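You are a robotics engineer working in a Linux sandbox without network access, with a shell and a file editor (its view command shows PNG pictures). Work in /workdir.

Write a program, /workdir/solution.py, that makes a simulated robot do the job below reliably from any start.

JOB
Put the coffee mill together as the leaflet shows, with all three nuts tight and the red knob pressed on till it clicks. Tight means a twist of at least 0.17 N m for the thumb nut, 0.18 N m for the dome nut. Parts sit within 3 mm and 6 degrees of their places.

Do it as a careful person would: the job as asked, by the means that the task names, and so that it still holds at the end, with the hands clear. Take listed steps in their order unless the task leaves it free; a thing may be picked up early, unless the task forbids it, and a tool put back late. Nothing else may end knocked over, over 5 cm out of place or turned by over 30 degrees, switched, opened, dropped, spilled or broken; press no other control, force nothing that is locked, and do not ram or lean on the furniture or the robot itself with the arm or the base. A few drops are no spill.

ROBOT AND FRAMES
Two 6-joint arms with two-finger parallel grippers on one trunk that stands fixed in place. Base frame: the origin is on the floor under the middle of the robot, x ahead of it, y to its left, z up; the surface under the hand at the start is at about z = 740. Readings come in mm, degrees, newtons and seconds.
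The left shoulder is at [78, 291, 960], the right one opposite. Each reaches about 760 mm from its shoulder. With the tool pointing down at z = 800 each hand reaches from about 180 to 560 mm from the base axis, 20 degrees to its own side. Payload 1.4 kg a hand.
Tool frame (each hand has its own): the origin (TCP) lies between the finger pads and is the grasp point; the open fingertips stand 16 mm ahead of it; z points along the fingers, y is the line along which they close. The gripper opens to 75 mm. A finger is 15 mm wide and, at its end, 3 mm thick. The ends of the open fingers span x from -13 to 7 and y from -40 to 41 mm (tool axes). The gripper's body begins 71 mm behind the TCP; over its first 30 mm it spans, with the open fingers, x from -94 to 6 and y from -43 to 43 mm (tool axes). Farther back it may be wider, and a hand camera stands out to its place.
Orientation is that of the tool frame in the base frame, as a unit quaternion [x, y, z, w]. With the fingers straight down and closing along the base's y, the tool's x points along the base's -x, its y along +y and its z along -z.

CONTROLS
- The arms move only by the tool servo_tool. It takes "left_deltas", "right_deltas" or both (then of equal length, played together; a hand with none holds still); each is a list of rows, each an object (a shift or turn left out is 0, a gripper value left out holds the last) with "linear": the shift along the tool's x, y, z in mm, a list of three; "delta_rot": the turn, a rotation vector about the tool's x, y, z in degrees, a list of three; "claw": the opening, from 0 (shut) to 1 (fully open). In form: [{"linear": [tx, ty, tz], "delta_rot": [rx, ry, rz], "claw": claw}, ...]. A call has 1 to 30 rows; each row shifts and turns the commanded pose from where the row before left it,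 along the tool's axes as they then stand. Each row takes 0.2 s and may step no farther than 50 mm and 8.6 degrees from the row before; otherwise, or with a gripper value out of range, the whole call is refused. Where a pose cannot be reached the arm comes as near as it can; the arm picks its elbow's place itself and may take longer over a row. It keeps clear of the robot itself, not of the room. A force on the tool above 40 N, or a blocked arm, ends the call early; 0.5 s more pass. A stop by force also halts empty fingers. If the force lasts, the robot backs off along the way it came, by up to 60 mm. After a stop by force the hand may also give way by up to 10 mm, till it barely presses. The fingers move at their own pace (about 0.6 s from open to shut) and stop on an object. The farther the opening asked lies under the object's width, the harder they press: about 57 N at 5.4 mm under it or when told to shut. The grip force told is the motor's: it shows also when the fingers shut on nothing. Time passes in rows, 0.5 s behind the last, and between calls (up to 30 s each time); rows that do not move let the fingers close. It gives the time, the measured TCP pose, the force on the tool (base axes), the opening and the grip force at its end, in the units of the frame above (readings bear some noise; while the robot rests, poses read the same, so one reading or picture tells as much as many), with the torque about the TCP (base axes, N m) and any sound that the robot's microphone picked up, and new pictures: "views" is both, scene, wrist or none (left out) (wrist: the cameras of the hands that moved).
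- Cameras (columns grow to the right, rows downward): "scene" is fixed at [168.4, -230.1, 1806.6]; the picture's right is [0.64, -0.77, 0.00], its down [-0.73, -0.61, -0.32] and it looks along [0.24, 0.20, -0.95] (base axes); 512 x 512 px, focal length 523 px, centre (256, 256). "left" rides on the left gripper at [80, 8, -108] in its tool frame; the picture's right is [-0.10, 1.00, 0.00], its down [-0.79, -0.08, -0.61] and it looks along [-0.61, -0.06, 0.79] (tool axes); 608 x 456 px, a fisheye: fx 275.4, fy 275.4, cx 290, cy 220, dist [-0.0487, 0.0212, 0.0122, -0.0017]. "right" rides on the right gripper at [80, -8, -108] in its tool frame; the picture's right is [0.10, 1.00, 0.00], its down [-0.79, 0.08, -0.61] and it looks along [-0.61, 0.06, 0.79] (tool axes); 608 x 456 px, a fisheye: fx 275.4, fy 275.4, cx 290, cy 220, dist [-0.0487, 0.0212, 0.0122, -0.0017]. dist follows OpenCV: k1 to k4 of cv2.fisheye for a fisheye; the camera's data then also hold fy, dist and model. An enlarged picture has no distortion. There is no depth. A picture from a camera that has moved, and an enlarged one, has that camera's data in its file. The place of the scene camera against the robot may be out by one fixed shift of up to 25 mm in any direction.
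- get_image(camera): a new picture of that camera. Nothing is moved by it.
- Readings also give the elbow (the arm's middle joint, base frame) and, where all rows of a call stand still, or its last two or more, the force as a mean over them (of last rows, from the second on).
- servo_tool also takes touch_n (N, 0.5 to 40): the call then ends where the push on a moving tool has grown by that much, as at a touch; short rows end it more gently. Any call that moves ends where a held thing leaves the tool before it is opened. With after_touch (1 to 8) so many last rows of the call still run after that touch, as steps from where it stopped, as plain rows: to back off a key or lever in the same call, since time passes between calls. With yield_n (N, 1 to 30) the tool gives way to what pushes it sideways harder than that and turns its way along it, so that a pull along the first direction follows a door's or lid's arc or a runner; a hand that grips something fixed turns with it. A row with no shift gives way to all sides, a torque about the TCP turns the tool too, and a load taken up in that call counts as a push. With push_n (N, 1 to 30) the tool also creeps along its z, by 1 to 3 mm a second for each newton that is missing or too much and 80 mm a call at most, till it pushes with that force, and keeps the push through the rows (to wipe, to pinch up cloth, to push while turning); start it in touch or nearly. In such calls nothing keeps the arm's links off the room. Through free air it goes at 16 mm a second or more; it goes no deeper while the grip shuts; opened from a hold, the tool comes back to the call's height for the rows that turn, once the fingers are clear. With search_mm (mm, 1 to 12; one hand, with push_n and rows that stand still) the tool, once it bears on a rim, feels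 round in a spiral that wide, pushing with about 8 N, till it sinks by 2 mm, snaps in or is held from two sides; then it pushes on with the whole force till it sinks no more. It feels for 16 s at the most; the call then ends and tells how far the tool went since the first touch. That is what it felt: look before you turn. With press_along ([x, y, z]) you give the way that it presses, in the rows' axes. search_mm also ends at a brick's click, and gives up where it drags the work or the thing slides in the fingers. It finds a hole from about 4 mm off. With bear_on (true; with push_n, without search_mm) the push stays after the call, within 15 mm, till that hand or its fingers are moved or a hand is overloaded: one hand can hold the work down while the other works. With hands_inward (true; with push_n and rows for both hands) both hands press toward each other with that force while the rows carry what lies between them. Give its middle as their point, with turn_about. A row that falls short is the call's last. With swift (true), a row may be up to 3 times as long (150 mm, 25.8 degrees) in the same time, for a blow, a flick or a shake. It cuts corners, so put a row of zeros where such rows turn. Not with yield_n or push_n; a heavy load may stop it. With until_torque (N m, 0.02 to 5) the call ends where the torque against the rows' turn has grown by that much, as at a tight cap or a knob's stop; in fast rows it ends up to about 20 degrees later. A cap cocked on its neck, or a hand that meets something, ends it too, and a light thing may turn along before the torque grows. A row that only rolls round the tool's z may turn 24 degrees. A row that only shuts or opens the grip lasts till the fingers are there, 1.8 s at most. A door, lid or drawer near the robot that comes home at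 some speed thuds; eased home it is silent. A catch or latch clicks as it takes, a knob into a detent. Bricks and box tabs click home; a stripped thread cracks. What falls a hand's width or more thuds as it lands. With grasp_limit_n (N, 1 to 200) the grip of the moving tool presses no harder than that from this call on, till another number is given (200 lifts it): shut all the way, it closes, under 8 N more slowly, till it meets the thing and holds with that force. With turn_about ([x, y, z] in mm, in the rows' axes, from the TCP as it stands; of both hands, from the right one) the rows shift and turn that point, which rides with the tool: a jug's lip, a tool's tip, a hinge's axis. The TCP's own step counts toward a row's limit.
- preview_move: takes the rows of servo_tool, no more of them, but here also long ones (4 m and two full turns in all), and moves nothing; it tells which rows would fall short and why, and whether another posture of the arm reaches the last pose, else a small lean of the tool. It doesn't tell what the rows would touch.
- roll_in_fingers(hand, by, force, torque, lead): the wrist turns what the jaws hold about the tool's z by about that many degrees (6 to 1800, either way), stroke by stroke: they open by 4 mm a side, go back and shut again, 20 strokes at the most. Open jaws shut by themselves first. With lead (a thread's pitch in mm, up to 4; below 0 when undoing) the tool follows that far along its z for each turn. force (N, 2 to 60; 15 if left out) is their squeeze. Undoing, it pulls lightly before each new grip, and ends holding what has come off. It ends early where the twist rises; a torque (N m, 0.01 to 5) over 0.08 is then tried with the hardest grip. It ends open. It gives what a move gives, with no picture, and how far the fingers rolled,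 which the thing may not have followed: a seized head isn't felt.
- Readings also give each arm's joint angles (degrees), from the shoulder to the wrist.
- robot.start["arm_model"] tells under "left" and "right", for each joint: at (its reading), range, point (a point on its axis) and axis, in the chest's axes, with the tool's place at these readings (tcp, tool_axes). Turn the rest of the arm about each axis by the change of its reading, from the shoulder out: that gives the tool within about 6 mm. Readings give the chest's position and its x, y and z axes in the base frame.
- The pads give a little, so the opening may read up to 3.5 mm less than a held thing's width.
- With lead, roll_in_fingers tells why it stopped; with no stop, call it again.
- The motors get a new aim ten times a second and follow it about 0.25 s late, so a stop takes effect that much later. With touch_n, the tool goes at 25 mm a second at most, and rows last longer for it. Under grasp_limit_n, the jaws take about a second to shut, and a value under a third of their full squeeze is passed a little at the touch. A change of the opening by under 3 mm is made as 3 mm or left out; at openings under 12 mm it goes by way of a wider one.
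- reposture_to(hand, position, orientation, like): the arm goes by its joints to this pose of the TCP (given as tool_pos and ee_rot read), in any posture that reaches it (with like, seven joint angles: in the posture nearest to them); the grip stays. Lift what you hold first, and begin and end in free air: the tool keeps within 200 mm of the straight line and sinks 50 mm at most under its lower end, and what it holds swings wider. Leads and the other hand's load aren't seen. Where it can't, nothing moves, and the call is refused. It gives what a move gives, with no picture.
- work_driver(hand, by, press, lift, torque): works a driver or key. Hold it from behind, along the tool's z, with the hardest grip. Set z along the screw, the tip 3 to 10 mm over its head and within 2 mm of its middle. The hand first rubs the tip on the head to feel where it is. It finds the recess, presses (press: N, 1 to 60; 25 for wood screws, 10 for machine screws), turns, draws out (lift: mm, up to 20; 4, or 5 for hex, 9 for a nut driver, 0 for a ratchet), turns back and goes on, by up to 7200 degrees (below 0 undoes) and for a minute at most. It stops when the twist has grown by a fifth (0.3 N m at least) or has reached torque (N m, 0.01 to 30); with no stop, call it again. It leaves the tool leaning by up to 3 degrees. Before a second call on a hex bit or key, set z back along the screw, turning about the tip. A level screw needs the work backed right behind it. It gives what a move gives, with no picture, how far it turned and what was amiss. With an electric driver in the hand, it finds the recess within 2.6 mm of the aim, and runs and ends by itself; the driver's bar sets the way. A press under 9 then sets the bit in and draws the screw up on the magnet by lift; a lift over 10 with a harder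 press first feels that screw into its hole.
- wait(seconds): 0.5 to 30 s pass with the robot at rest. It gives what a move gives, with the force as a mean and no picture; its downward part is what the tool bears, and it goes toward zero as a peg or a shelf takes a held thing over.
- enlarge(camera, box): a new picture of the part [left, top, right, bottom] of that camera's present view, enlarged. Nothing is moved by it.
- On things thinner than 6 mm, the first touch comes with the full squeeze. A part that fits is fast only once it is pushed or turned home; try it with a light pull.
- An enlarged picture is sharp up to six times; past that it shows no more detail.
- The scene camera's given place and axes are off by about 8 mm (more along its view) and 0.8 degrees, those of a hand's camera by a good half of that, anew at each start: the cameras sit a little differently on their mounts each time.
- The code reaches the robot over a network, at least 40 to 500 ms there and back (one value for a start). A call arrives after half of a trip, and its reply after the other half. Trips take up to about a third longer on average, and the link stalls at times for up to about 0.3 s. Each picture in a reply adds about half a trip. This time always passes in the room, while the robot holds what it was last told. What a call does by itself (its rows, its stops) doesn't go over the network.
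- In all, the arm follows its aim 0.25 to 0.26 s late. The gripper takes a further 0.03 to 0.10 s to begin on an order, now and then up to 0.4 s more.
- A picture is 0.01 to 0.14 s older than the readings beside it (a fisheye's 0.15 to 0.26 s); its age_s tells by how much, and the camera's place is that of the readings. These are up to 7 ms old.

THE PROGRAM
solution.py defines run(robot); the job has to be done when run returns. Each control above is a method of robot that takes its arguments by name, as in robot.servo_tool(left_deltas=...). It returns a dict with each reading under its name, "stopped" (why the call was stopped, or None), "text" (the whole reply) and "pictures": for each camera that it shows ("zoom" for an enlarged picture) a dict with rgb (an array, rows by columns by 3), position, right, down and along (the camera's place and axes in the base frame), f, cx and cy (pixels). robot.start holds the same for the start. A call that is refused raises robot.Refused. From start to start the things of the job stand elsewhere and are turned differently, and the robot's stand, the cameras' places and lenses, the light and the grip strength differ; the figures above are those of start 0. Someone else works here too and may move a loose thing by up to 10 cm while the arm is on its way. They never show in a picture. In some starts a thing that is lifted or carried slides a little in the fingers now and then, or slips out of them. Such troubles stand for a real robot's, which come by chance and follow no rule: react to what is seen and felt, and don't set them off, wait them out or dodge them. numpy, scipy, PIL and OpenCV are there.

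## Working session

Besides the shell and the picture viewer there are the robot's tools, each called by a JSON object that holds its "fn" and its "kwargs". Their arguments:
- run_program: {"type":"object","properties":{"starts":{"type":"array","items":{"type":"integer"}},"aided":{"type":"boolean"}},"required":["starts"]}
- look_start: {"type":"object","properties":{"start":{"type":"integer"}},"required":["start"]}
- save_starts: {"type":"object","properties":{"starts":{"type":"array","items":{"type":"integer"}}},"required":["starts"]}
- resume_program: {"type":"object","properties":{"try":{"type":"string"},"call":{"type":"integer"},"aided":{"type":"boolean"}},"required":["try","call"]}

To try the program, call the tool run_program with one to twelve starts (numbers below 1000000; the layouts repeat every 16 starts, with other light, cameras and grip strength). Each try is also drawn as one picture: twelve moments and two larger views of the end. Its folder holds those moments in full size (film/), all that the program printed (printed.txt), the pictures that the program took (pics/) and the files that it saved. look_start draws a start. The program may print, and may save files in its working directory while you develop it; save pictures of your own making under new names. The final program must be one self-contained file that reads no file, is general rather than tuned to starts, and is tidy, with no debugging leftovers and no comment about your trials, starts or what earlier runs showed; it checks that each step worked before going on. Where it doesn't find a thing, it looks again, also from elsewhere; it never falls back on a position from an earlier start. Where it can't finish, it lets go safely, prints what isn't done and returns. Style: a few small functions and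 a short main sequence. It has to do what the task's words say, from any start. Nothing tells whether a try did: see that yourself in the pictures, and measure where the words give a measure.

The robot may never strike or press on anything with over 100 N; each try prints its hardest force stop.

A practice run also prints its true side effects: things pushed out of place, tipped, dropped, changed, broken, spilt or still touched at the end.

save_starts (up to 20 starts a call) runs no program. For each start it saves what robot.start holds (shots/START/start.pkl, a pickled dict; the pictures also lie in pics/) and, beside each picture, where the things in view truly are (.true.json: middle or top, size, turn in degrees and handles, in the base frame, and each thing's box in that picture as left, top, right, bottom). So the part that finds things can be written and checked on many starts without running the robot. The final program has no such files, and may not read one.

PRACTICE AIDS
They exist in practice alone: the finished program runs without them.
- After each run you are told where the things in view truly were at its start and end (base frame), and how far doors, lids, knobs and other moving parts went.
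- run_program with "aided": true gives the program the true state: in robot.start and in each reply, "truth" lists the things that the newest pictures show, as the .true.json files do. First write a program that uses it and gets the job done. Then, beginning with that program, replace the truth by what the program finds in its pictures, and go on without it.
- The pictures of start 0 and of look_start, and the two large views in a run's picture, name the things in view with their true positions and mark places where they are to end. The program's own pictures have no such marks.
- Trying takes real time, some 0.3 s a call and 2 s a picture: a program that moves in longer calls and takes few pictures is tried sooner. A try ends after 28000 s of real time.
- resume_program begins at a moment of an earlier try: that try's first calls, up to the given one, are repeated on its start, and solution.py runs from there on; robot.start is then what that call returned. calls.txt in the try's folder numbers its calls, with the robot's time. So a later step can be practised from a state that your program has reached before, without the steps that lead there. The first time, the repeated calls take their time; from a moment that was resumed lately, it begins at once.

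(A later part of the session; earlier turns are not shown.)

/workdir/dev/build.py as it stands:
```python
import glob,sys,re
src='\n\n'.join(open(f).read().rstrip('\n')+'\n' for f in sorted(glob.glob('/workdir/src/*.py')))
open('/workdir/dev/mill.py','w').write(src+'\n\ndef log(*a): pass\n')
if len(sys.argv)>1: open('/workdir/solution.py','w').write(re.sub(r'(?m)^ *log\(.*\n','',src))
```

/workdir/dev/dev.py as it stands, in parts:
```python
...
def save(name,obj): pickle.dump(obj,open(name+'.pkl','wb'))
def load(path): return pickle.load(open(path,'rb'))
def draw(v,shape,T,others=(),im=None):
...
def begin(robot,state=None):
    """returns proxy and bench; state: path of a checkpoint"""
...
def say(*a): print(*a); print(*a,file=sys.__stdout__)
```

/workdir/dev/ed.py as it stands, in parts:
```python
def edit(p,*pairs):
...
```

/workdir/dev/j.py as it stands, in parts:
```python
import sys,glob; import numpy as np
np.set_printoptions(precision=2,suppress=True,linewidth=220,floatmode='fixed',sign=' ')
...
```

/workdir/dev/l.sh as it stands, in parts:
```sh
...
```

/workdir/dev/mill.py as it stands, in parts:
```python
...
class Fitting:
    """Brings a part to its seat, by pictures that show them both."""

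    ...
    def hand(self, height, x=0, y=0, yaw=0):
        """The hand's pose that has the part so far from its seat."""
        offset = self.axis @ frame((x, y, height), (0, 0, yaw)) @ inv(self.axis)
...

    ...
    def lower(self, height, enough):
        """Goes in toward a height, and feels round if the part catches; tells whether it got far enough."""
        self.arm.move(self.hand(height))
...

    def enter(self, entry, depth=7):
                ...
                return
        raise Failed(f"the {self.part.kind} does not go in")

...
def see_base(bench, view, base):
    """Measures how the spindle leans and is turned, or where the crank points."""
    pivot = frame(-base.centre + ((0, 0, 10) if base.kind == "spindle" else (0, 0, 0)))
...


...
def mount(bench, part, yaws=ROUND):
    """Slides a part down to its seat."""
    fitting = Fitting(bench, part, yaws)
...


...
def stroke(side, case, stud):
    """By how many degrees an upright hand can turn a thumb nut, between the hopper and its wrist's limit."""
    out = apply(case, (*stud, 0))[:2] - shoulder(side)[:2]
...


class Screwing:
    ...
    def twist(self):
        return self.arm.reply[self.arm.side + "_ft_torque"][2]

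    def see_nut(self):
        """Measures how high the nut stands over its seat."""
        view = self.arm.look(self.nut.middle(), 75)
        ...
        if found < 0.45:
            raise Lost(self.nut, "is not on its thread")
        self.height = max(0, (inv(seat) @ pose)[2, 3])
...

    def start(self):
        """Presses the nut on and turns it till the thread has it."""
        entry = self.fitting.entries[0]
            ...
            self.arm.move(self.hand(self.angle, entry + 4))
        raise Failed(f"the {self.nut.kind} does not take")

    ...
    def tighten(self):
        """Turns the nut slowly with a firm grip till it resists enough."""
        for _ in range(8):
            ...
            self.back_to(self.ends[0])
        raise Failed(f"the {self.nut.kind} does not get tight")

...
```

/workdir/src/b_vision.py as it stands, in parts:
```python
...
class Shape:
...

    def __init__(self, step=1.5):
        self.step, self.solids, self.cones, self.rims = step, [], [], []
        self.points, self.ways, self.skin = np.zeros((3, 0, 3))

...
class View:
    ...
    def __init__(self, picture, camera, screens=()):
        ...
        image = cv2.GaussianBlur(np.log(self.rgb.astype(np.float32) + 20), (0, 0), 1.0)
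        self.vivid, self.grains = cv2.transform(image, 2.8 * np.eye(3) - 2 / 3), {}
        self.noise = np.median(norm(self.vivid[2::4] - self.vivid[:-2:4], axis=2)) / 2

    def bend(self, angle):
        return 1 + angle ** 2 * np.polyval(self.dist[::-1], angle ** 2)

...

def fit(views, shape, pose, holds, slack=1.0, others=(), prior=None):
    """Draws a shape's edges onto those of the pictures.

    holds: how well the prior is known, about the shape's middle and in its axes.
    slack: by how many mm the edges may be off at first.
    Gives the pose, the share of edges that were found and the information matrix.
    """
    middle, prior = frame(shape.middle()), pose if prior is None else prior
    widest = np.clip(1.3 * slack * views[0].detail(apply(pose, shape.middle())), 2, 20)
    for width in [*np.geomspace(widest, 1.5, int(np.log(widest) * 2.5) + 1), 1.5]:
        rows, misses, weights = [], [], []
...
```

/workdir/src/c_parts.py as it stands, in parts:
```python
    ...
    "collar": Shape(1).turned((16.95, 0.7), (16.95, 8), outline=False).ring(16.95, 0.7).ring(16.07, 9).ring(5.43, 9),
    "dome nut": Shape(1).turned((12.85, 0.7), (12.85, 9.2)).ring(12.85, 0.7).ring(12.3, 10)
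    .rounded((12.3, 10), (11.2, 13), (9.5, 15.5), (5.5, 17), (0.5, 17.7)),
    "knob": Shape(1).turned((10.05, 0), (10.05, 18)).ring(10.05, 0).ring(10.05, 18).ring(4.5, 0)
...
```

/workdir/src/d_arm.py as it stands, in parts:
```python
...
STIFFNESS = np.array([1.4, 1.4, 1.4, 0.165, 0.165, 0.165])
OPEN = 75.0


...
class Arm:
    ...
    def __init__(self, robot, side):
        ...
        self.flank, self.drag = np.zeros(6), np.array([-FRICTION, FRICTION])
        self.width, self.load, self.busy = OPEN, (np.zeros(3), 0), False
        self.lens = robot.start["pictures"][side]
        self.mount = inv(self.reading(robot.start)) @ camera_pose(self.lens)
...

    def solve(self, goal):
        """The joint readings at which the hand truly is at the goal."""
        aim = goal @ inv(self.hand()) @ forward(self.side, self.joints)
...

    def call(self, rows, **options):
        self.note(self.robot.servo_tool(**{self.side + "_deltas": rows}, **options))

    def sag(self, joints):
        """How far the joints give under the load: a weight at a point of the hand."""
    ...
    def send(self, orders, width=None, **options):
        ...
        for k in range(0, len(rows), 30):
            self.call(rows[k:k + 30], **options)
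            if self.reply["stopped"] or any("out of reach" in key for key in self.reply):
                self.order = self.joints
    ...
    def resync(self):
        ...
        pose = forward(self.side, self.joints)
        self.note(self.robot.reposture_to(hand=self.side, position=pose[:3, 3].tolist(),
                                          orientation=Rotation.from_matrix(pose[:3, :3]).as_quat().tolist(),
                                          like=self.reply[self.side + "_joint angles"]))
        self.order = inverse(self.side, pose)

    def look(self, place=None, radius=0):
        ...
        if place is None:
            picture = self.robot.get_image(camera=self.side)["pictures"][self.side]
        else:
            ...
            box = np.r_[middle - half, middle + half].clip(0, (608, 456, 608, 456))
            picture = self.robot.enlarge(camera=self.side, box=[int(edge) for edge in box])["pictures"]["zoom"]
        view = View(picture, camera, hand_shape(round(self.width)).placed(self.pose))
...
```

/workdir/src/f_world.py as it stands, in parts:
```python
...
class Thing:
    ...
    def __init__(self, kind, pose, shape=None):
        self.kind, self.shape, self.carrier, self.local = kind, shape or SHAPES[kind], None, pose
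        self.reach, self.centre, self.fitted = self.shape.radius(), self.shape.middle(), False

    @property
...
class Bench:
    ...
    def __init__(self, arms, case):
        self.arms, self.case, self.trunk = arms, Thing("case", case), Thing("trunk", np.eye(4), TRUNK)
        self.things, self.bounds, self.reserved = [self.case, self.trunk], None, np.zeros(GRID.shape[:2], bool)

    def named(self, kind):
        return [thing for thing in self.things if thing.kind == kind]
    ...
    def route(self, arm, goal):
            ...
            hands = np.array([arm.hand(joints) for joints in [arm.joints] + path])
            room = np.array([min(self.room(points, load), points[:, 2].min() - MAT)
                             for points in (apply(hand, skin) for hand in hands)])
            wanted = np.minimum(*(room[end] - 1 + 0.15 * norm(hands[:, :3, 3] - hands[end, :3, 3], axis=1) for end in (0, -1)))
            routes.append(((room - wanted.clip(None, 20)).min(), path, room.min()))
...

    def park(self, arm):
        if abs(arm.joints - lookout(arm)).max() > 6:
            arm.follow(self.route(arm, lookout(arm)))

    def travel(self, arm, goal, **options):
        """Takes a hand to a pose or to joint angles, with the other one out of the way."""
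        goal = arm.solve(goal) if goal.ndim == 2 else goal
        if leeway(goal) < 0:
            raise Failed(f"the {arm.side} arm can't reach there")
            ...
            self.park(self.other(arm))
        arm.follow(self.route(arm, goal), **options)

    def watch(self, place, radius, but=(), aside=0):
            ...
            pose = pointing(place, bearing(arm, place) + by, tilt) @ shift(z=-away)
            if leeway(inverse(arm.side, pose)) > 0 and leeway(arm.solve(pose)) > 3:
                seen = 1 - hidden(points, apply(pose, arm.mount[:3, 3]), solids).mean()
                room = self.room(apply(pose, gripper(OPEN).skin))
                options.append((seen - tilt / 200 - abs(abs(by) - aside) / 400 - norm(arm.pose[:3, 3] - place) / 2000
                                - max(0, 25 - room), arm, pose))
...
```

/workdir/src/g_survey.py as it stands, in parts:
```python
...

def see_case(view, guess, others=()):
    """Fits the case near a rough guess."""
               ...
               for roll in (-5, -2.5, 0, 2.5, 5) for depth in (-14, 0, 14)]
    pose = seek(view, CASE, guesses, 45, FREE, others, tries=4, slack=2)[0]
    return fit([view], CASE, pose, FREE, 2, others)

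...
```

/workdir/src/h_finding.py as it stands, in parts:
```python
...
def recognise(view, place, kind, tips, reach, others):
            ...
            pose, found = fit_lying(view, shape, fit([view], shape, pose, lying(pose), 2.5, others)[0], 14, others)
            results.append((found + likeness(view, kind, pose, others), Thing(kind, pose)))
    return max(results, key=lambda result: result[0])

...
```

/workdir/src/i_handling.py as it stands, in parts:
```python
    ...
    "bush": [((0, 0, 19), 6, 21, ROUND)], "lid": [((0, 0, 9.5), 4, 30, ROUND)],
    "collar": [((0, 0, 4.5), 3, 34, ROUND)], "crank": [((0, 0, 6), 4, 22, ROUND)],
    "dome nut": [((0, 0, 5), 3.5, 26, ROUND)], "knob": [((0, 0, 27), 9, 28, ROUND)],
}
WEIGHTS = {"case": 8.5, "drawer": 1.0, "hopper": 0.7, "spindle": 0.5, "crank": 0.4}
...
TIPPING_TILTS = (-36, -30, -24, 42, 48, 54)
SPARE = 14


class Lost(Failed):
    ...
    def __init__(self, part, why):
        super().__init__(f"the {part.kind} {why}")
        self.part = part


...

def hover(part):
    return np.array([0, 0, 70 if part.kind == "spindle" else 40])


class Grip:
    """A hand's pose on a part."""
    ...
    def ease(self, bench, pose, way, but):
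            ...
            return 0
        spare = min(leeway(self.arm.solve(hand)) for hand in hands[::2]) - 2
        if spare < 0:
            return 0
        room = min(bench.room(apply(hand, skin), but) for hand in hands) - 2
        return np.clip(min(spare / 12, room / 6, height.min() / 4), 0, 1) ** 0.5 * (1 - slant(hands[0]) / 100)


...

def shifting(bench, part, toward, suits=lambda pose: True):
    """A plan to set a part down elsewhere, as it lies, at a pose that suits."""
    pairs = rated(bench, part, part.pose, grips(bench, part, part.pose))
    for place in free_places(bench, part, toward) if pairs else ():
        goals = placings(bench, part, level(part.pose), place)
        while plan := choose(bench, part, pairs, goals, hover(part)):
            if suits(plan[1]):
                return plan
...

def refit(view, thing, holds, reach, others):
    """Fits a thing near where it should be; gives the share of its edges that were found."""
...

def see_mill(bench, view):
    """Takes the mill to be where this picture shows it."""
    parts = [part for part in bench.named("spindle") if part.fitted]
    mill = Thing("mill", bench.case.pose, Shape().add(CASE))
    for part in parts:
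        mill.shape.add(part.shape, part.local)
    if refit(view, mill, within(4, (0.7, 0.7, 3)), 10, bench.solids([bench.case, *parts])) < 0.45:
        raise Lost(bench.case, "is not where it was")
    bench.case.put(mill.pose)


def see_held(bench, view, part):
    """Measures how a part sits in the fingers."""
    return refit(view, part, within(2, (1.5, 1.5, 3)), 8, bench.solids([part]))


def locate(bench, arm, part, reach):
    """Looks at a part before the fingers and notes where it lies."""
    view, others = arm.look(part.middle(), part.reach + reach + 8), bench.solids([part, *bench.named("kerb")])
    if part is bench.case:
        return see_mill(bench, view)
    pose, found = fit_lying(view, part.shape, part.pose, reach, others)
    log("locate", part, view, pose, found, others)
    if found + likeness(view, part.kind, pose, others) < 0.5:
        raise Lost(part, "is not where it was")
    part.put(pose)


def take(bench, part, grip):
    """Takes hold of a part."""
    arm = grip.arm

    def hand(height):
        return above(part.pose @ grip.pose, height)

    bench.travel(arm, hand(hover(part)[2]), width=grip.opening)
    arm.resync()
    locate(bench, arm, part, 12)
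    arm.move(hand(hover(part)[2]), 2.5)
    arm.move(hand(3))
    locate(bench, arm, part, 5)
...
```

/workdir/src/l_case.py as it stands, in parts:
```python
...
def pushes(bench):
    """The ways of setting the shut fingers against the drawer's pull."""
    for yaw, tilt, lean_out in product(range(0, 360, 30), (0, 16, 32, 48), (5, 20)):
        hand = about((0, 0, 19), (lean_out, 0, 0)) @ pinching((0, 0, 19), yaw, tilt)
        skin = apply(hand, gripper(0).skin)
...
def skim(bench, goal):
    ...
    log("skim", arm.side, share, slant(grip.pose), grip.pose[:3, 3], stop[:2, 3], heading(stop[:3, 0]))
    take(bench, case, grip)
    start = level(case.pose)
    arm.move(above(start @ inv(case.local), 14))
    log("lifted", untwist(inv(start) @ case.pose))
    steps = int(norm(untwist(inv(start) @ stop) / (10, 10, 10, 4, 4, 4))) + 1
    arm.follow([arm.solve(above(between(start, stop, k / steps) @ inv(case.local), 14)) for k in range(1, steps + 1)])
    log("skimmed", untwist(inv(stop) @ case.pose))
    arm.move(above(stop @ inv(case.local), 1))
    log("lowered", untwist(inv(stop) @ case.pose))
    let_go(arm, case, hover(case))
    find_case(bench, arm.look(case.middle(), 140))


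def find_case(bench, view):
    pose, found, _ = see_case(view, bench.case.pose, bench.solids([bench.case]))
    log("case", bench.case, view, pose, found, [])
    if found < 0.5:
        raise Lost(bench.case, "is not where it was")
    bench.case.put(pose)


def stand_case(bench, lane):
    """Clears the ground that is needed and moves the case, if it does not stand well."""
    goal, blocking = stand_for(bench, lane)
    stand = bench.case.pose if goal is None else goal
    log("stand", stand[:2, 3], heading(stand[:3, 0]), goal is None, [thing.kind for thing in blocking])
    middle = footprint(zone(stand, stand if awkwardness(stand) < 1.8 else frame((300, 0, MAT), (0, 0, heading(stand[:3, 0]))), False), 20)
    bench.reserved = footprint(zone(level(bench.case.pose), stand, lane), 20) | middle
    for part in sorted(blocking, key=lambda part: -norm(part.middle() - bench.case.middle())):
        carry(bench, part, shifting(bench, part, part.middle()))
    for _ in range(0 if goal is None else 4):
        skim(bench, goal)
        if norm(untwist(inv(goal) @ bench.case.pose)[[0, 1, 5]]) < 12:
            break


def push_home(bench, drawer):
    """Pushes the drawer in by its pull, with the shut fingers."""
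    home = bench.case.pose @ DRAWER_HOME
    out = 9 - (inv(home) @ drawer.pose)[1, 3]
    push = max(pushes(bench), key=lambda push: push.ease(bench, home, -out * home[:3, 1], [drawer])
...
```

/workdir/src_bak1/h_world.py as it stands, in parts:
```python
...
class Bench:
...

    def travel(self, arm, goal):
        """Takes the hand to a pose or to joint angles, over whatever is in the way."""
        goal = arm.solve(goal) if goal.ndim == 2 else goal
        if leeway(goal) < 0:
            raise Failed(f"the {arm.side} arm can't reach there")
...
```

View /workdir/dev/m.png

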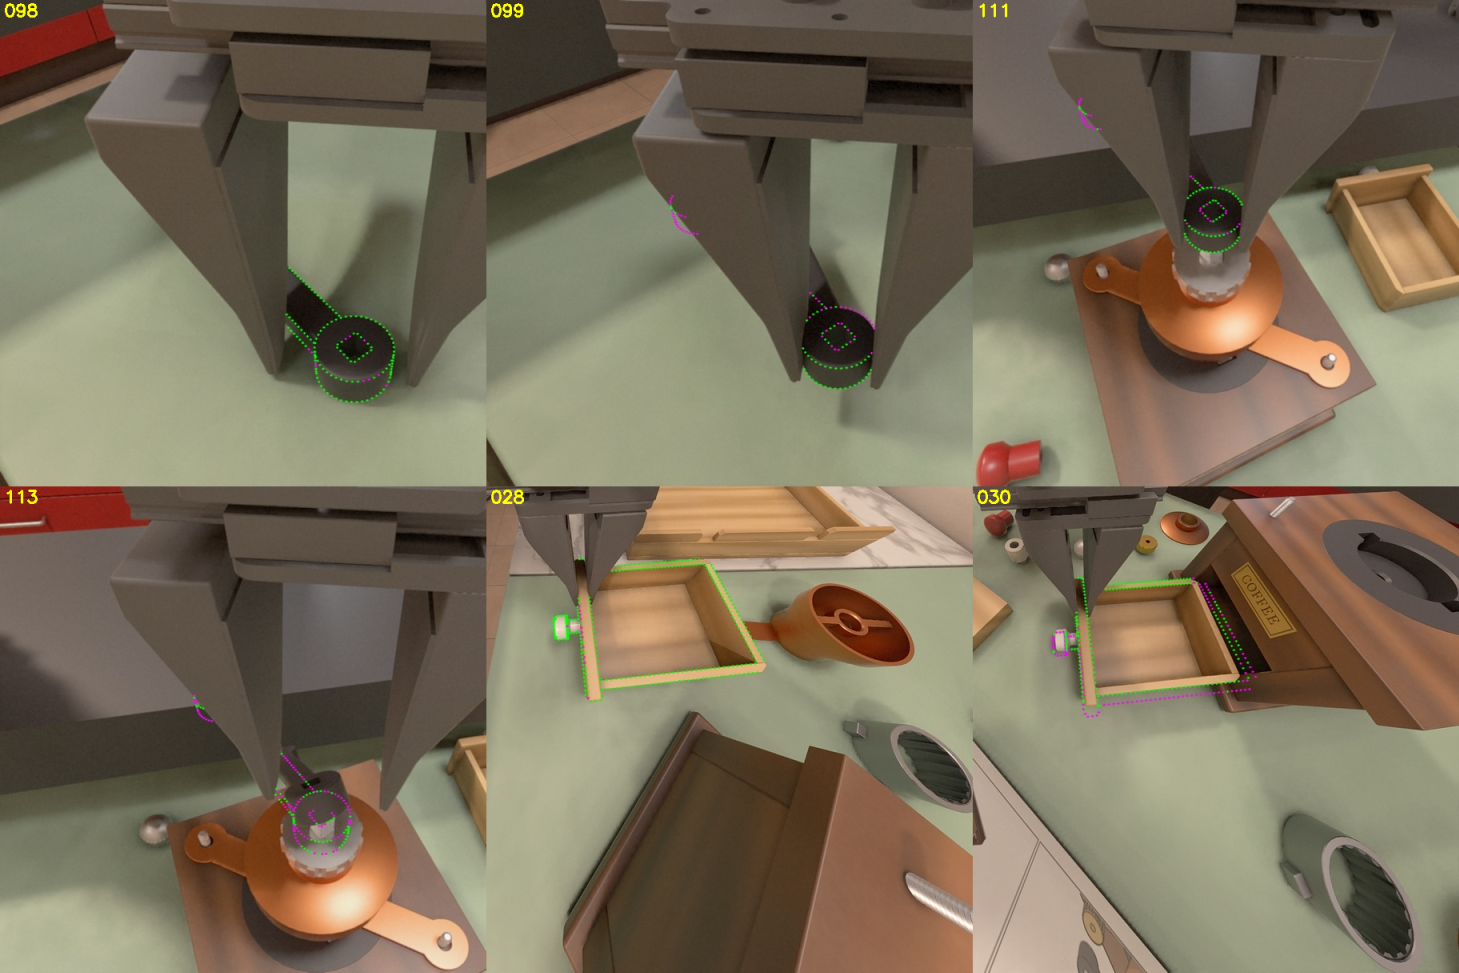

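```bash
cd /workdir/dev; cat > t.py <<'E'
from rep import *
n,b=load('/workdir/runs/030_start13/survey.pkl')
V=views('030_start13',b.arms,170,150)
print(list(V))
v0,v1=V[151],V[154]
sh=SHAPES['drawer']
d=b.named('drawer')[0]
T=d.pose.copy(); T[:3,3]=311.4,322.7,759.3
T,f,_=seek(v0,sh,[T@turn(z=a) for a in(-3,0,3)],8,within(4,3),tries=3); print(f)
H0=v0.camera@v0.arm.fingers; H1=v1.camera@v1.arm.fingers
local=inv(H0)@T
t0=time.time()
gs=[H1@frame((0,0,dz),(0,p,r))@local for dz in(-3,0,3,6,10) for p in(-16,-8,0,8,16) for r in(-10,0,10)]
T1,f,_=seek(v1,sh,gs,10,within(4,4),tries=5,slack=1.2)
T1,f,_=fit([v1],sh,T1,within(4,4))
print(f,untwist(inv(H1)@T1@inv(local)),time.time()-t0, H1[:3,:3])
show([draw(v1,sh,T1)],1,1)
E
python t.py
```

```text
[151, 154, 167]
0.9420706759069428
0.9549145815832087 [-2.44 -0.12 10.72 -0.68 -2.43  0.04] 0.39272594451904297 [[ 0.74  0.66  0.12]
 [ 0.66 -0.75  0.1 ]
 [ 0.16  0.   -0.99]]
```

```bash
cd /workdir/dev; R=../runs; tail -22 $R/030_start2/log.txt | cut -c1-170 | grep -v "^  "; python j.py 030_start2 100 400 | tail -4| cut -c1-170; tail -3 $R/030_start2/calls.txt; ls $R/030_start2; grep -n "^\[36[5-9]\]\|^\[370\]" $R/030_start11/log.txt | cut -c1-170;  python j.py 030_start11 365 370 | cut -c1-170; grep surroundings $R/030_*/log.txt
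```

```text
mill.Failed: the left arm was held up: out of reach

!! 111 Failed('the left arm was held up: out of reach')
107 314 R [ 32.53  27.36 127.60  23.90  -0.60  29.48] lead [-0.16  0.07 -0.03 -0.06 -0.02 -0.14] F [ 2.00  1.10 -0.80] M [-0.03  0.06  0.01] 34.3
108 316 R [ 32.47  20.51 125.83  32.65  -0.60  29.54] lead [-0.06  0.05 -0.47  0.27  0.08 -0.07] F [ 0.20 -0.60 -1.20] M [ 0.00  0.04  0.01] 34.3
110 322 R [-20.13  -5.02  94.58  80.16  -0.13   0.25] lead [ 0.07  0.02  0.13  0.11  0.11 -0.33] F [ 1.00  0.40  0.20] M [-0.07 -0.02  0.04] 34.3
111 327 L [-40.00   1.08 141.04  39.17  -0.99 -43.44] lead [-2.67 -0.37  1.43 -1.61  0.28 -1.19] F [ 0.90  0.30  3.10] M [ 0.13  0.01  0.05] 21.4
109 316.3 s enlarge
110 322.0 s servo_tool
111 326.8 s servo_tool
calls.txt
film
film.png
joints.txt
log.txt
pics
printed.txt
solution.py
survey.pkl
v
273:[365] refit mill #112 found 0.92 moved [ 1.8 -1.6 -0.7 -0.2 -0.  -0.1] at [285.1 -37.6 739.6] lean 0.3
274:[365] mounted crank #113 found 0.42 moved [ 2.6 -0.3 -6.7 -0.2 -1.3 -0.9] at [285.6 -38.4 911.9] lean 0.7 [-0.01  0.33  0.59 -0.48  0.32 -0.95]
277:[365] carry dome nut right 16.0 16.07 [334.78 125.   739.3 ] 0.0
278:[365] route right 6 6.8
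308:[369] route right 6 5.76
311:[370] carry knob right 24.0 53.83 [ 320. -205.  740.] 0.0
312:[370] route right 1 22.93
366 730 R [ 37.01  -4.68 109.09  76.37  10.08  -9.54] lead [-10.43  14.03  38.06 -49.54   5.23 -63.94] F [ 2.80  4.20  1.70] M [-0.03 -0.13  0.03] 39.5
367 736 R [ 26.29   8.78 146.42  28.73  15.46 -74.02] lead [ 0.29  0.57  0.74 -1.90 -0.15  0.54] F [-0.40  1.00  3.00] M [-0.17  0.00  0.00] 39.5
368 737 L [19.76 -5.40 94.94 80.22 -0.01  0.25] lead [ 0.20  0.17 -0.10  0.02 -0.01 -0.17] F [ 0.20 -0.30  0.70] M [-0.03  0.02  0.00] 45.0
369 738 R [ 26.32   8.80 146.60  28.12  15.34 -74.11] lead [-0.03 -0.02 -0.18  0.61  0.11  0.09] F [ 0.20  0.70  2.90] M [-0.10 -0.02  0.00] 44.5
370 744 R [-20.49  -5.43  96.58  79.36   0.43  -0.01] lead [ 0.57  0.17 -1.88  0.48 -0.34 -0.01] F [-1.10  0.40 -0.10] M [ 0.03  0.04 -0.04] 44.5
../runs/030_start1/log.txt:[56] surroundings [ 197.5 -247.5  790.   400. ] [597.5  70. ] -2.09
../runs/030_start11/log.txt:[55] surroundings [ 155.  -350.   687.5  295. ] [500. -60.] -7.84
../runs/030_start13/log.txt:[49] surroundings [ 220.  -252.5  805.   392.5] [617.5  25. ] 17.6
../runs/030_start2/log.txt:[55] surroundings [ 155.  -302.5  740.   342.5] [552.33  80.77] -3.11
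../runs/030_start5/log.txt:[49] surroundings [ 162.5 -440.   752.5  207.5] [ 560. -130.] 6.61
../runs/030_start6/log.txt:[56] surroundings [ 195.  -245.   782.5  400. ] [592.5  70. ] -8.7
../runs/030_start8/log.txt:[53] surroundings [ 147.5 -395.   732.5  247.5] [542.5 -85. ] -7.06
```

```bash
cd /workdir/dev; cat > t.py <<'E'
from rep import *
for run,side,q,lead,w in(('030_start2','left',[-40.00,1.08,141.04,39.17,-0.99,-43.44],[-2.67,-0.37,1.43,-1.61,0.28,-1.19],21),('030_start11','right',[26.29,8.78,146.42,28.73,15.46,-74.02],[0.29,0.57,0.74,-1.90,-0.15,0.54],40)):
    n,b=load(f'/workdir/runs/{run}/survey.pkl'); a=b.arms[side=='right']
    for qq in(np.array(q),np.add(q,lead)):
        N=forward(side,qq); H=a.hand(qq); sk=gripper(w).skin
        P=apply(N,sk); g=[[gap(P[k:k+1],[s]) for k in range(len(P))] for s in TRUNK.solids]
        print(run,N[:3,3],H[:3,3],'nominal',np.min(g,1),[sk[np.argmin(x)] for x in g],'true',b.trunk.gap(apply(H,sk)))
    print([(t.kind,np.round(t.middle())) for t in b.things if t.kind in('drawer','dome nut','case')])
E
python t.py; ./l.sh 030_start2 100 111; grep -B1 -A3 "^\[110\]" ../runs/030_start2/log.txt | head; grep -h -i "reach" ../runs/030_start2/printed.txt ../runs/030_start11/printed.txt | head
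```

```text
030_start2 [219.63 201.8  827.4 ] [217.91 203.07 830.  ] nominal [ 24.43  37.65 314.64] [array([  6.5 , -33.17, -52.33]), array([ 103.,  -28., -100.]), array([-120.,  -45., -100.])] true 24.909377175981945
030_start2 [214.63 196.69 823.56] [212.95 198.08 826.12] nominal [ 19.14  38.49 306.77] [array([  6.5 , -33.17, -52.33]), array([ 103.,  -28., -100.]), array([-120.,  -45., -100.])] true 19.59133846460722
[('case', array([451.,  24., 796.])), ('drawer', array([258., 182., 763.])), ('dome nut', array([ 226., -167.,  748.]))]
030_start11 [ 192.8  -139.48  802.02] [ 186.4 -142.9  805.1] nominal [  2.88 296.06  75.04] [array([  6.5, -44. , -57. ]), array([ 103.,   28., -100.]), array([   6.5,  -45. , -100. ])] true 6.553572638445985
030_start11 [ 192.13 -139.3   797.56] [ 185.74 -142.83  800.58] nominal [  2.04 295.48  73.92] [array([  6.5, -44. , -57. ]), array([ 103.,   28., -100.]), array([   6.5,  -45. , -100. ])] true 5.757140405162659
[('case', array([305., -54., 796.])), ('dome nut', array([ 182., -143.,  750.])), ('drawer', array([213., 158., 764.]))]
[100] refit crank #18 0.91 d[0.3 0.5 -0.6 0.1 -0 0.6] at [311.3 -47.4 758.4] lean 0.3
[102] refit crank #19 0.92 d[0.1 0 -0 0.1 0 -0] at [290.4 -180 761.7] lean 0.8
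[109] locate crank #20 0.90 d[-0.9 2.3 0.4 -0 -0 0.2] at [292.6 -179.9 740.4] lean 0.0
[109] fetch drawer left 0.0
mill.Failed: the left arm was held up: out of reach
!! 111 Failed('the left arm was held up: out of reach')
[109] route right 1 29.3
[110] route left 1 -0.98
!! Traceback (most recent call last):
  File "/workdir/dev/dev.py", line 76, in attempt
    try: f(*a,**k); return True
!! 111 Failed('the left arm was held up: out of reach')
```

```bash
cd /workdir; cp solution.py dev/exp_steps.py; python dev/build.py; cat > solution.py <<'E'
import sys; sys.path.insert(0,'/workdir/dev')
from dev import *
def row(a,b):
    s=untwist(inv(a)@b); return dict(linear=s[:3].tolist(),delta_rot=s[3:].tolist())
def run(robot):
    robot,b=begin(robot)
    arms=[Arm(robot,s) for s in SIDES]; rng=np.random.default_rng(1); out=[]
    for a in arms: a.follow(swing(a.joints,lookout(a)))
    for a in arms:
        a.follow(swing(a.joints,lookout(a,35,330))); a.resync(); T0=forward(a.side,a.order); n=0
        while n<130:
            p=np.array([rng.uniform(150,230),SIDES[a.side]*rng.uniform(-120,420),rng.uniform(765,900)])
            G=pointing(p,bearing(a,p)+rng.uniform(-110,110),rng.choice([0,0,8,16,24,32,48,-16]))
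            d=unit(np.array([1,rng.uniform(-.5,.5),rng.uniform(0,.7)]))
            P=[frame(d*k)@G for k in np.arange(100,-1,-4)]
            Q=[inverse(a.side,x) for x in P]
            g=[gap(apply(x,gripper(OPEN).skin),TRUNK.solids) for x in P]
            ok=[leeway(q)>2 for q in Q]
            m=ok.index(False) if False in ok else len(ok)
            if m<5 or g[0]<45 or g[m-1]>15: continue
            P=P[:m]; n+=1
            mid=forward(a.side,(a.order+Q[0])/2)
            rows=[row(T0,mid),row(mid,P[0])]+[row(x,y) for x,y in zip(P,P[1:])]
            try: r=robot.preview_move(**{a.side+'_deltas':rows})
            except Exception as e: print(e); continue
            out.append((a.side,P,r['text']))
        a.follow(swing(a.joints,lookout(a)))
    save('prev',out); say(out[0][2]); say(out[5][2])
E
```

```text
(no output)
```

{"fn": "run_program", "kwargs": {"starts": [2]}}

```text
start 2: the program ran to its end; ended at 151 s after 268 calls; force stops 0; side effects: none; picture: runs/031_start2/film.png
truly, at the start (base frame, mm): mill case middle [454.0, 24.0, 796.0], turned -83.0 degrees; grounds drawer middle [259.0, 181.0, 763.0], turned -85.0 degrees; burr spindle middle [220.0, -63.0, 797.0], turned -16.0 degrees; ring burr middle [489.0, 172.0, 751.0], turned 156.0 degrees; copper hopper middle [398.0, 248.0, 763.0], turned -92.0 degrees; bearing bush middle [269.0, -99.0, 754.0], turned -97.0 degrees; hopper lid middle [488.0, 255.0, 747.0], turned -88.0 degrees; notched collar middle [279.0, -246.0, 744.0], turned -56.0 degrees; mill crank middle [319.0, -8.0, 753.0], turned 81.0 degrees; thumb nut middle [381.0, -122.0, 747.0], turned 22.0 degrees; thumb nut middle [342.0, -221.0, 747.0], turned -153.0 degrees; dome nut middle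 [229.0, -168.0, 749.0], turned 111.0 degrees; crank knob middle [522.0, -268.0, 753.0], turned 50.0 degrees; spindle rest middle [485.0, -128.0, 750.0], turned 90.0 degrees; coffee mill leaflet middle [651.0, 76.0, 873.0], turned -91.0 degrees; dark bar middle [252.0, 485.0, 748.0], turned -90.0 degrees
truly, at the end (base frame, mm): mill case middle [454.0, 24.0, 796.0], turned -83.0 degrees; grounds drawer middle [259.0, 181.0, 763.0], turned -85.0 degrees; burr spindle middle [220.0, -63.0, 797.0], turned -16.0 degrees; ring burr middle [489.0, 172.0, 751.0], turned 156.0 degrees; copper hopper middle [398.0, 248.0, 763.0], turned -92.0 degrees; bearing bush middle [269.0, -99.0, 754.0], turned -97.0 degrees; hopper lid middle [488.0, 255.0, 747.0], turned -88.0 degrees; notched collar middle [279.0, -246.0, 744.0], turned -56.0 degrees; mill crank middle [319.0, -8.0, 753.0], turned 81.0 degrees; thumb nut middle [381.0, -122.0, 747.0], turned 22.0 degrees; thumb nut middle [342.0, -221.0, 747.0], turned -153.0 degrees; dome nut middle [229.0, -168.0, 749.0], turned 111.0 degrees; crank knob middle [522.0, -268.0, 753.0], turned 50.0 degrees; dark bar middle [252.0, 485.0, 748.0], turned -90.0 degrees; dark bar middle [202.0, 485.0, 748.0], turned -90.0 degrees; linen tray middle [435.0, 480.0, 763.0], turned -90.0 degrees
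left hand would fall short: row 26, 27 (row 26: the arm would meet the robot's body; short by 3.0 mm and 0.0 degrees; no clear posture reaches the last pose from here; it does with the tool turned by [11.0, 9.0, -4.0] degrees about the base axes)
every row is in reach
```

```bash
cd /workdir/dev; cat > t.py <<'E'
from rep import *
import re,collections
D=load('/workdir/runs/031_start2/prev.pkl')
print(len(D),collections.Counter(re.sub(r'[-\d.]+','#',re.sub(r'row [\d, ]+ \(','',t))[:90] for _,_,t in D).most_common(8))
sk=gripper(OPEN).skin
def ex(P,k):
    if k==0:
        d=np.maximum(0,np.c_[P[:,0]-163,P[:,2]-860,815-P[:,2]]); return norm(d,axis=1)
    r=norm(P[:,:2]-(60,300*k),axis=1)-85; return np.hypot(r.clip(0),np.maximum(0,np.maximum(P[:,2]-1020,860-P[:,2])))
rows=[]
for side,P,t in D:
    m=re.search(r'short: row (\d+)',t); k=int(m[1])-2 if m else None
    if k is not None and k<0: print('early',t[:150]); continue
    T=P[k] if m else P[-1]; X=apply(T,sk)
    g=[ex(X,0),ex(X,SIDES[side])]
    rows.append((bool(m),g[0].min(),g[1].min(),*sk[g[0].argmin()],*X[g[0].argmin()],*sk[g[1].argmin()],*X[g[1].argmin()],slant(T)))
R=np.array(rows); np.set_printoptions(precision=0,linewidth=200)
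hit=R[R[:,0]==1]; mg=hit[:,1:3].min(1)
print('hits',len(hit),np.percentile(mg,[0,10,25,50,75,90,100]))
print(hit[np.argsort(-mg)][:30,1:])
ok=R[R[:,0]==0]; print('free',len(ok),np.percentile(ok[:,1:3].min(1),[0,10,25,50,75,90,100]))
E
python t.py
```

```text
260 [('every row is in reach', 109), ("left hand would fall short: row #: the arm would meet the robot's body; short by # mm and ", 76), ("right hand would fall short: row #: the arm would meet the robot's body; short by # mm and", 75)]
hits 151 [0. 0. 0. 0. 0. 0. 0.]
[[   0.  232.    6.   62.  -70.  163.  106.  855.  103.   28. -137.  172.   -3.  908.    8.]
 [   0.   23.   -7.   43.    4.  162. -226.  860.  -27.   62.  -57.  146. -235.  925.   16.]
 [   0.  152.  -39.  -46.  -22.  163.   57.  859.    6.  -62.  -70.  197.  106.  892.   16.]
 [   0.  119.  -39.   46.  -22.  163.  -96.  857.    6.   62.  -70.  198. -149.  882.   24.]
 [   0.  104.    6.  -62.  -57.  163.   39.  844.  103.   14. -100.  174.  149.  911.   16.]
 [   0.  156.   -6.  -38.   16.  162.  -23.  857.  103.   28. -100.  127.   69.  998.   16.]
 [   0.  188.    6.  -38.    8.  162.  -41.  845.    6.   62.  -57.  185.   57.  908.   16.]
 [   0.   15.    6.   60.  -53.  162.  305.  854.    6.   62.  -70.  160.  304.  871.    8.]
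 [   0.  169.    6.  -44.   -7.  159. -100.  860.  103.   28. -137.  112.   52.  939.   24.]
 [   0.   68.  -54.  -52.  -34.  162.  138.  856.    6.  -62.  -70.  180.  205.  873.   16.]
 [   0.   50.    6.  -44.   -7.  162.   96.  827.  103.   28. -100.  143.  193.  943.   16.]
 [   0.   16.  -11.   52.  -30.  163.  251.  854.  -27.   62.  -61.  158.  277.  880.   16.]
 [   0.  154.    6.   52.  -46.  163.   70.  856.  -44.   62.  -70.  193.  101.  892.   16.]
 [   0.  118.  -60.  -55.  -38.  161.   96.  855.   -2.  -62.  -70.  192.  150.  834.   48.]
 [   0.    0.    1.  -60.  -52.  162.  160.  859.  103.  -28. -137.  144.  284.  913.   16.]
 [   0.   96.  -39.  -46.  -22.  162.  131.  855.  -44.  -62.  -70.  139.  137.  900.   16.]
 [   0.  119.  -19.  -62.  -70.  163.   19.  843.    0.  -45. -200.  172.  130.  916.   48.]
 [   0.  127.   -3.  -43.    4.  163.  -77.  859.  103.   28. -137.  130.  100.  923.   32.]
 [   0.   46.   -6.  -38.   16.  162.   95.  851.  103.  -28. -137.  183.  256.  946.   24.]
 [   0.   51.    6.  -62.  -70.  163.  129.  823.    0.  -45. -200.  171.  222.  915.   48.]
 [   0.   34.  -14.  -45.   -3.  160.  180.  853.    6.  -62.  -70.  165.  245.  882.   48.]
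 [   0.  201.  -83.  -59.  -50.  157.  -70.  858.  103.  -28. -137.  262.   98.  918.    8.]
 [   0.  139.  -75.  -58.  -46.  158.   83.  858.   -2.  -62.  -58.  211.  134.  860.    8.]
 [   0.   11.    6.   53.  -30.  163.  328.  845.   87.   28. -103.  139.  246.  918.    0.]
 [   0.   30.   -2.  -62.  -70.  161.  120.  847.    0.  -45. -200.  139.  217.  933.   48.]
 [   0.  170.   -6.  -38.   16.  143.  -73.  859.  103.   28. -131.  127.   53. 1006.    0.]
 [   0.  183.    6.   38.    8.  162.   31.  817.    6.   62.  -57.  175.   58.  880.   16.]
 [   0.    2.   -6.   40.   16.  161.  311.  857.    6.   62.  -57.  143.  325.  931.   16.]
 [   0.   31.   -5.  -60.  -52.  163.  186.  854.  103.  -28. -137.  176.  308.  923.    8.]
 [   0.    0.    6.  -60.  -53.  162.  221.  856.  103.  -28. -100.  145.  305.  927.   16.]]
free 109 [ 0.  0.  0.  4. 10. 14. 20.]
```

```bash
cd /workdir/dev; cat > t.py <<'E'
from rep import *
import re,collections
D=load('/workdir/runs/031_start2/prev.pkl')
sk=gripper(OPEN).skin
rows=[]
for side,P,t in D:
    m=re.search(r'short: row (\d+)',t); k=int(m[1])-2 if m else None
    if not m: continue
    T=P[k-1]; X=apply(T,sk)
    g=np.array([(X@s[:,:3].T+s[:,3]).max(1) for s in TRUNK.solids])
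    i,j=np.unravel_index(g.argmin(),g.shape)
    rows.append((g.min(),i,*sk[j],*X[j],slant(T),float(re.search(r'short by ([\d.]+)',t)[1])))
R=np.array(rows); np.set_printoptions(precision=0,linewidth=200)
print(np.percentile(R[:,0],[0,10,25,50,75,90,100]))
print(R[np.argsort(-R[:,0])][:12]); print(R[np.argsort(R[:,0])][:8])
for side,q in(('left',[-40.00,1.08,141.04,39.17,-0.99,-43.44]),('right',[26.29,8.78,146.42,28.73,15.46,-74.02])): print(gap(apply(forward(side,np.array(q)),sk),TRUNK.solids))
E
python t.py
```

```text
[-22.  -6.  -1.   0.   1.   2.   4.]
[[   4.    0.  -39.  -46.  -22.  167.   56.  860.   16.    3.]
 [   4.    0.    6.   62.  -70.  167.  106.  857.    8.    3.]
 [   3.    0.  -39.   46.  -22.  166.  -97.  859.   24.    4.]
 [   3.    0.    6.  -62.  -70.  166.  130.  824.   48.    3.]
 [   3.    0.    6.  -62.  -57.  166.   40.  846.   16.    3.]
 [   3.    0.  -95.   62.  -60.  166.   94.  854.   16.    4.]
 [   3.    0.    6.   43.    4.  166.   37.  822.   16.    6.]
 [   3.    0.    6.  -43.    4.  166.   74.  856.    8.    3.]
 [   3.    0.  -16.   38.    4.  166. -214.  863.   16.    3.]
 [   3.    0.    6.  -62.  -57.  166.  357.  860.   24.    3.]
 [   3.    0.  -39.  -46.  -22.  166.  131.  857.   16.    5.]
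 [   3.    0.    6.  -62.  -60.  166.  -74.  859.    0.    4.]]
[[ -22.    2.    6.  -62.  -70.  117. -325.  947.   16.    7.]
 [ -21.    0.  103.   28. -118.  140. -335.  836.   24.    5.]
 [ -20.    2.  103.  -28. -122.  122. -280.  949.    0.    4.]
 [ -17.    2.    0.  -45. -183.  113. -259.  998.   32.    3.]
 [ -16.    2.  -10.  -62.  -70.  128. -300.  953.   16.    3.]
 [ -16.    1.    6.  -62.  -70.  122.  328.  961.    8.    5.]
 [ -13.    2.  103.  -28. -137.  130. -288.  940.   16.    6.]
 [ -13.    2.  -19.  -62.  -70.  128. -323.  969.    0.    5.]]
3.4186937904470085
-9.688462994603242
```

```bash
cd /workdir; cp -r src src_030; cd dev; cat > t.py <<'E'
from ed import edit
edit('b_vision.py',
('''    def __init__(self, step=1.5):
        self.step, self.solids, self.cones, self.rims = step, [], [], []
''','''    def __init__(self, step=1.5, rough=0):
        """step: the spacing of its edge points; rough: how far the true edges stray from them."""
        self.step, self.rough, self.solids, self.cones, self.rims = step, rough, [], [], []
'''),
('''        self.vivid, self.grains = cv2.transform(image, 2.8 * np.eye(3) - 2 / 3), {}
''','''        self.vivid, self.grains, self.copies = cv2.transform(image, 2.8 * np.eye(3) - 2 / 3), {}, {}
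'''),
('''    def bend(self, angle):
''','''    def shrunk(self, factor):
        """The same view with fewer pixels."""
        if factor > 1 and factor not in self.copies:
            rgb = cv2.resize(self.rgb, None, fx=1 / factor, fy=1 / factor, interpolation=cv2.INTER_AREA)
            cx, cy = (self.centre + 0.5) / factor
            picture = {"rgb": rgb, "f": self.f / factor, "cx": cx, "cy": cy, "dist": self.dist}
            self.copies[factor] = View(picture, self.camera, self.screens)
        return self.copies.get(factor, self)

    def bend(self, angle):
'''),
('''def fit(views, shape, pose, holds, slack=1.0, others=(), prior=None):
    """Draws a shape's edges onto those of the pictures.

    holds: how well the prior is known, about the shape's middle and in its axes.
''','''def hinged(shape, pivot, holds):
    """The information matrix about a shape's middle, from one about a pivot."""
    away = frame(pivot - shape.middle())
    rates = slopes(lambda x: untwist(inv(away) @ twist(x) @ away), np.zeros(6))
    return rates.T @ holds @ rates


def fit(views, shape, pose, holds, slack=1.0, others=()):
    """Draws a shape's edges onto those of the pictures.

    holds: how well the pose is known before, about the shape's middle and in its axes.
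'''),
('''    middle, prior = frame(shape.middle()), pose if prior is None else prior
''','''    middle, prior = frame(shape.middle()), pose
    views = [view.shrunk(round(2 * shape.rough * view.detail(pose[:3, 3])) / 2) for view in views]
'''))
edit('c_parts.py',
('''"dome nut": Shape(1).turned((12.85, 0.7), (12.85, 9.2)).ring(12.85, 0.7).ring(12.3, 10)
''','''"dome nut": Shape(1, 0.5).turned((12.85, 0.7), (12.85, 9.2)).ring(12.85, 0.7).ring(12.3, 10).ring(3.3, 0.6)
'''))
edit('d_arm.py',
('''OPEN = 75.0
''','''OPEN, NO_LOAD = 75.0, (np.zeros(3), 0)
'''),
('''        self.width, self.load, self.busy = OPEN, (np.zeros(3), 0), False
''','''        self.width, self.load, self.busy = OPEN, NO_LOAD, False
        self.bound_for, self.haven, self.shunned = None, None, []
'''),
('''    def solve(self, goal):
''','''    def off_trunk(self, joints, width):
        """How much nearer to the trunk the robot would let the hand come."""
        return gap(apply(forward(self.side, joints), gripper(width).skin), TRUNK.solids) - 4

    def solve(self, goal):
'''),
('''    def call(self, rows, **options):
        self.note(self.robot.servo_tool(**{self.side + "_deltas": rows}, **options))

''','''    def ask(self, control, **arguments):
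        try:
            return getattr(self.robot, control)(**arguments)
        except self.robot.Refused as refusal:
            raise Failed(f"{control} was refused: {refusal}") from refusal

'''),
('''            self.call(rows[k:k + 30], **options)
''','''            self.note(self.ask("servo_tool", **{self.side + "_deltas": rows[k:k + 30]}, **options))
'''),
('''        self.note(self.robot.reposture_to(hand=self.side, position=pose[:3, 3].tolist(),
                                          orientation=Rotation.from_matrix(pose[:3, :3]).as_quat().tolist(),
                                          like=self.reply[self.side + "_joint angles"]))
''','''        self.note(self.ask("reposture_to", hand=self.side, position=pose[:3, 3].tolist(),
                           orientation=Rotation.from_matrix(pose[:3, :3]).as_quat().tolist(),
                           like=self.reply[self.side + "_joint angles"]))
'''),
('''self.robot.get_image(camera=self.side)''','''self.ask("get_image", camera=self.side)'''),
('''self.robot.enlarge(camera=self.side, box''','''self.ask("enlarge", camera=self.side, box'''),
)
edit('f_world.py',
('''        self.reach, self.centre, self.fitted = self.shape.radius(), self.shape.middle(), False
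''','''        self.reach, self.centre = self.shape.radius(), self.shape.middle()
        self.seat, self.fitted, self.astray = None, False, False
'''),
('''            room = np.array([min(self.room(points, load), points[:, 2].min() - MAT)
                             for points in (apply(hand, skin) for hand in hands)])
''','''            room = np.array([min(self.room(points, load), points[:, 2].min() - MAT, arm.off_trunk(joints, round(arm.width)))
                             for joints, points in zip([arm.joints] + path, (apply(hand, skin) for hand in hands))])
'''),
('''    def park(self, arm):
''','''    def park(self, arm):
        arm.haven = None
'''),
('''    def travel(self, arm, goal, **options):
        """Takes a hand to a pose or to joint angles, with the other one out of the way."""
        goal = arm.solve(goal) if goal.ndim == 2 else goal
''','''    def travel(self, arm, goal):
        """Takes a hand through free air to a pose or to joint angles, with the other one out of the way."""
        goal = arm.solve(goal) if goal.ndim == 2 else goal
'''),
('''        arm.follow(self.route(arm, goal), **options)
''','''        arm.bound_for, arm.haven = arm.hand(goal), None
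        arm.follow(self.route(arm, goal))
        arm.haven = arm.pose
'''),
('''            if leeway(inverse(arm.side, pose)) > 0 and leeway(arm.solve(pose)) > 3:
''','''            if not arm.busy and leeway(inverse(arm.side, pose)) > 0 and leeway(arm.solve(pose)) > 3:
'''),
('''                room = self.room(apply(pose, gripper(OPEN).skin))
''','''                room = min(self.room(apply(pose, gripper(OPEN).skin)), arm.off_trunk(arm.solve(pose), OPEN) + 10)
'''))
edit('i_handling.py',
('''    "collar": [((0, 0, 4.5), 3, 34, ROUND)], "crank": [((0, 0, 6), 4, 22, ROUND)],
''','''    "collar": [((0, 0, 4.5), 3, 34, ROUND)],
    "crank": [((0, 0, 6), 4, 22, (0, 160, 180, 200))] + [((x, 0, 4), 3, 12, ALONG) for x in (30, 58)],
'''),
('''        super().__init__(f"the {part.kind} {why}")
        self.part = part
''','''        super().__init__(f"the {part.kind} {why}")
        part.astray = True
'''),
('''def hover(part):
    return np.array([0, 0, 70 if part.kind == "spindle" else 40])
''','''def hover(part):
    """The way up from a part to where the fingers are clear of it and of the spindle."""
    on_spindle = isinstance(part.carrier, Thing) and norm(part.local[:2, 3]) < 20
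    return np.array([0, 0, 70 if part.kind == "spindle" else max(40, (SPINDLE_TIP + 12 - part.local[2, 3]) * on_spindle)])
'''),
('''SPARE = 14
''','''SPARE, SPINDLE_TIP = 14, 192
'''),
('''        spare = min(leeway(self.arm.solve(hand)) for hand in hands[::2]) - 2
        if spare < 0:
            return 0
        room = min(bench.room(apply(hand, skin), but) for hand in hands) - 2
        return np.clip(min(spare / 12, room / 6, height.min() / 4), 0, 1) ** 0.5 * (1 - slant(hands[0]) / 100)
''','''        postures = [self.arm.solve(hand) for hand in hands[::2]]
        spare = min(map(leeway, postures)) - 2
        if spare < 0:
            return 0
        room = min([bench.room(apply(hand, skin), but) for hand in hands]
                   + [self.arm.off_trunk(joints, self.opening) for joints in postures]) - 2
        failures = sum(norm(untwist(inv(shunned) @ hands[-1])) < 25 for shunned in self.arm.shunned)
        return np.clip(min(spare / 12, room / 6, height.min() / 4), 0, 1) ** 0.5 * (1 - slant(hands[0]) / 100) / (1 + failures)
'''),
('''def shifting(bench, part, toward, suits=lambda pose: True):
    """A plan to set a part down elsewhere, as it lies, at a pose that suits."""
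    pairs = rated(bench, part, part.pose, grips(bench, part, part.pose))
''','''def shifting(bench, part, toward, suits=lambda pose: True):
    """A plan to set a part down elsewhere, as it lies, at a pose that suits."""
    if part.carrier in bench.arms:
        pairs = [(1, Grip(part.carrier, inv(part.local), round(part.carrier.width)))]
    else:
        pairs = rated(bench, part, part.pose, grips(bench, part, part.pose))
'''))
s=open('/workdir/src/i_handling.py').read()
a=s.index('def refit('); 
s=s[:a]+'''def see_mill(bench, view):
    """Takes the mill to be where this picture shows it."""
    parts = [part for part in bench.named("spindle") + bench.named("hopper") if part.fitted][-1:]
    mill, others = Shape().add(CASE), bench.solids([bench.case, *parts])
    for part in parts:
        mill.add(part.shape, part.local)
    pose, found = refit(view, mill, bench.case.pose, within(4, (0.7, 0.7, 3)), 10, others)
    if found < 0.6:
        pose, found = max((pose, found), see_case(view, bench.case.pose, others, mill)[:2], key=lambda result: result[1])
    log("refit", Thing("mill", bench.case.pose, mill), view, pose, found, others)
    if found < 0.45:
        raise Lost(bench.case, "is not where it was")
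    bench.case.put(pose)


def see_held(bench, view, part):
    """Measures how a part sits in the fingers, where it may have slid or turned."""
    arm, others = part.carrier, bench.solids([part])
    pose, found = refit(view, part.shape, part.pose, within(2, (1.5, 1.5, 3)), 8, others)
    if found < 0.8:
        slips = [arm.pose @ frame((0, 0, z), (0, pitch, roll)) @ part.local
                 for z, pitch, roll in product((-3, 0, 3, 6, 10), range(-24, 25, 8), (-10, 0, 10))]
        slipped, score, _ = seek(view, part.shape, slips, 10, within(3, 3), others, 6, 1.2)
        log("slipped", part, view, slipped, score, others)
        if score > found + 0.08:
            pose, found = slipped, score
    log("refit", part, view, pose, found, others)
    if found < 0.35 or arm.width < 3:
        raise Lost(part, "is not in the fingers as it was")
    part.put(pose, arm)


def locate(bench, arm, part, reach):
    """Looks at a part before the fingers and notes where it lies."""
    if part.carrier is bench.case:
        return part.seat.see(arm.look(part.middle(), part.reach + 60), 3)
    view, others = arm.look(part.middle(), part.reach + reach + 8), bench.solids([part, *bench.named("kerb")])
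    if part is bench.case:
        return see_mill(bench, view)
    pose, found = fit_lying(view, part.shape, part.pose, reach, others)
    log("locate", part, view, pose, found, others)
    if found + likeness(view, part.kind, pose, others) < 0.5:
        raise Lost(part, "is not where it was")
    part.put(pose)


def approach(bench, part, grip):
    """Brings the open fingers round a part."""
    arm, clear = grip.arm, hover(part)[2]

    def hand(height):
        return above(part.pose @ grip.pose, height)

    arm.jaws(grip.opening)
    bench.travel(arm, hand(clear))
    arm.resync()
    locate(bench, arm, part, 12)
    arm.move(hand(clear), 2.5)
    arm.move(hand(3))
    locate(bench, arm, part, 5)
    arm.settle(hand(0), 1.2)


def take(bench, part, grip):
    """Takes hold of a part."""
    arm = grip.arm
    approach(bench, part, grip)
    arm.jaws(0)
    log("shut", part.kind, arm.width, untwist(inv(part.pose @ grip.pose) @ arm.pose))
    if not grip.width - 6 < arm.width < grip.width + 3:
        arm.jaws(grip.opening)
        raise Lost(part, "was missed by the fingers")
    part.put(part.pose, arm)
    arm.load = (apply(part.local, part.centre), WEIGHTS.get(part.kind, 0))


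def pick_up(bench, part, grip):
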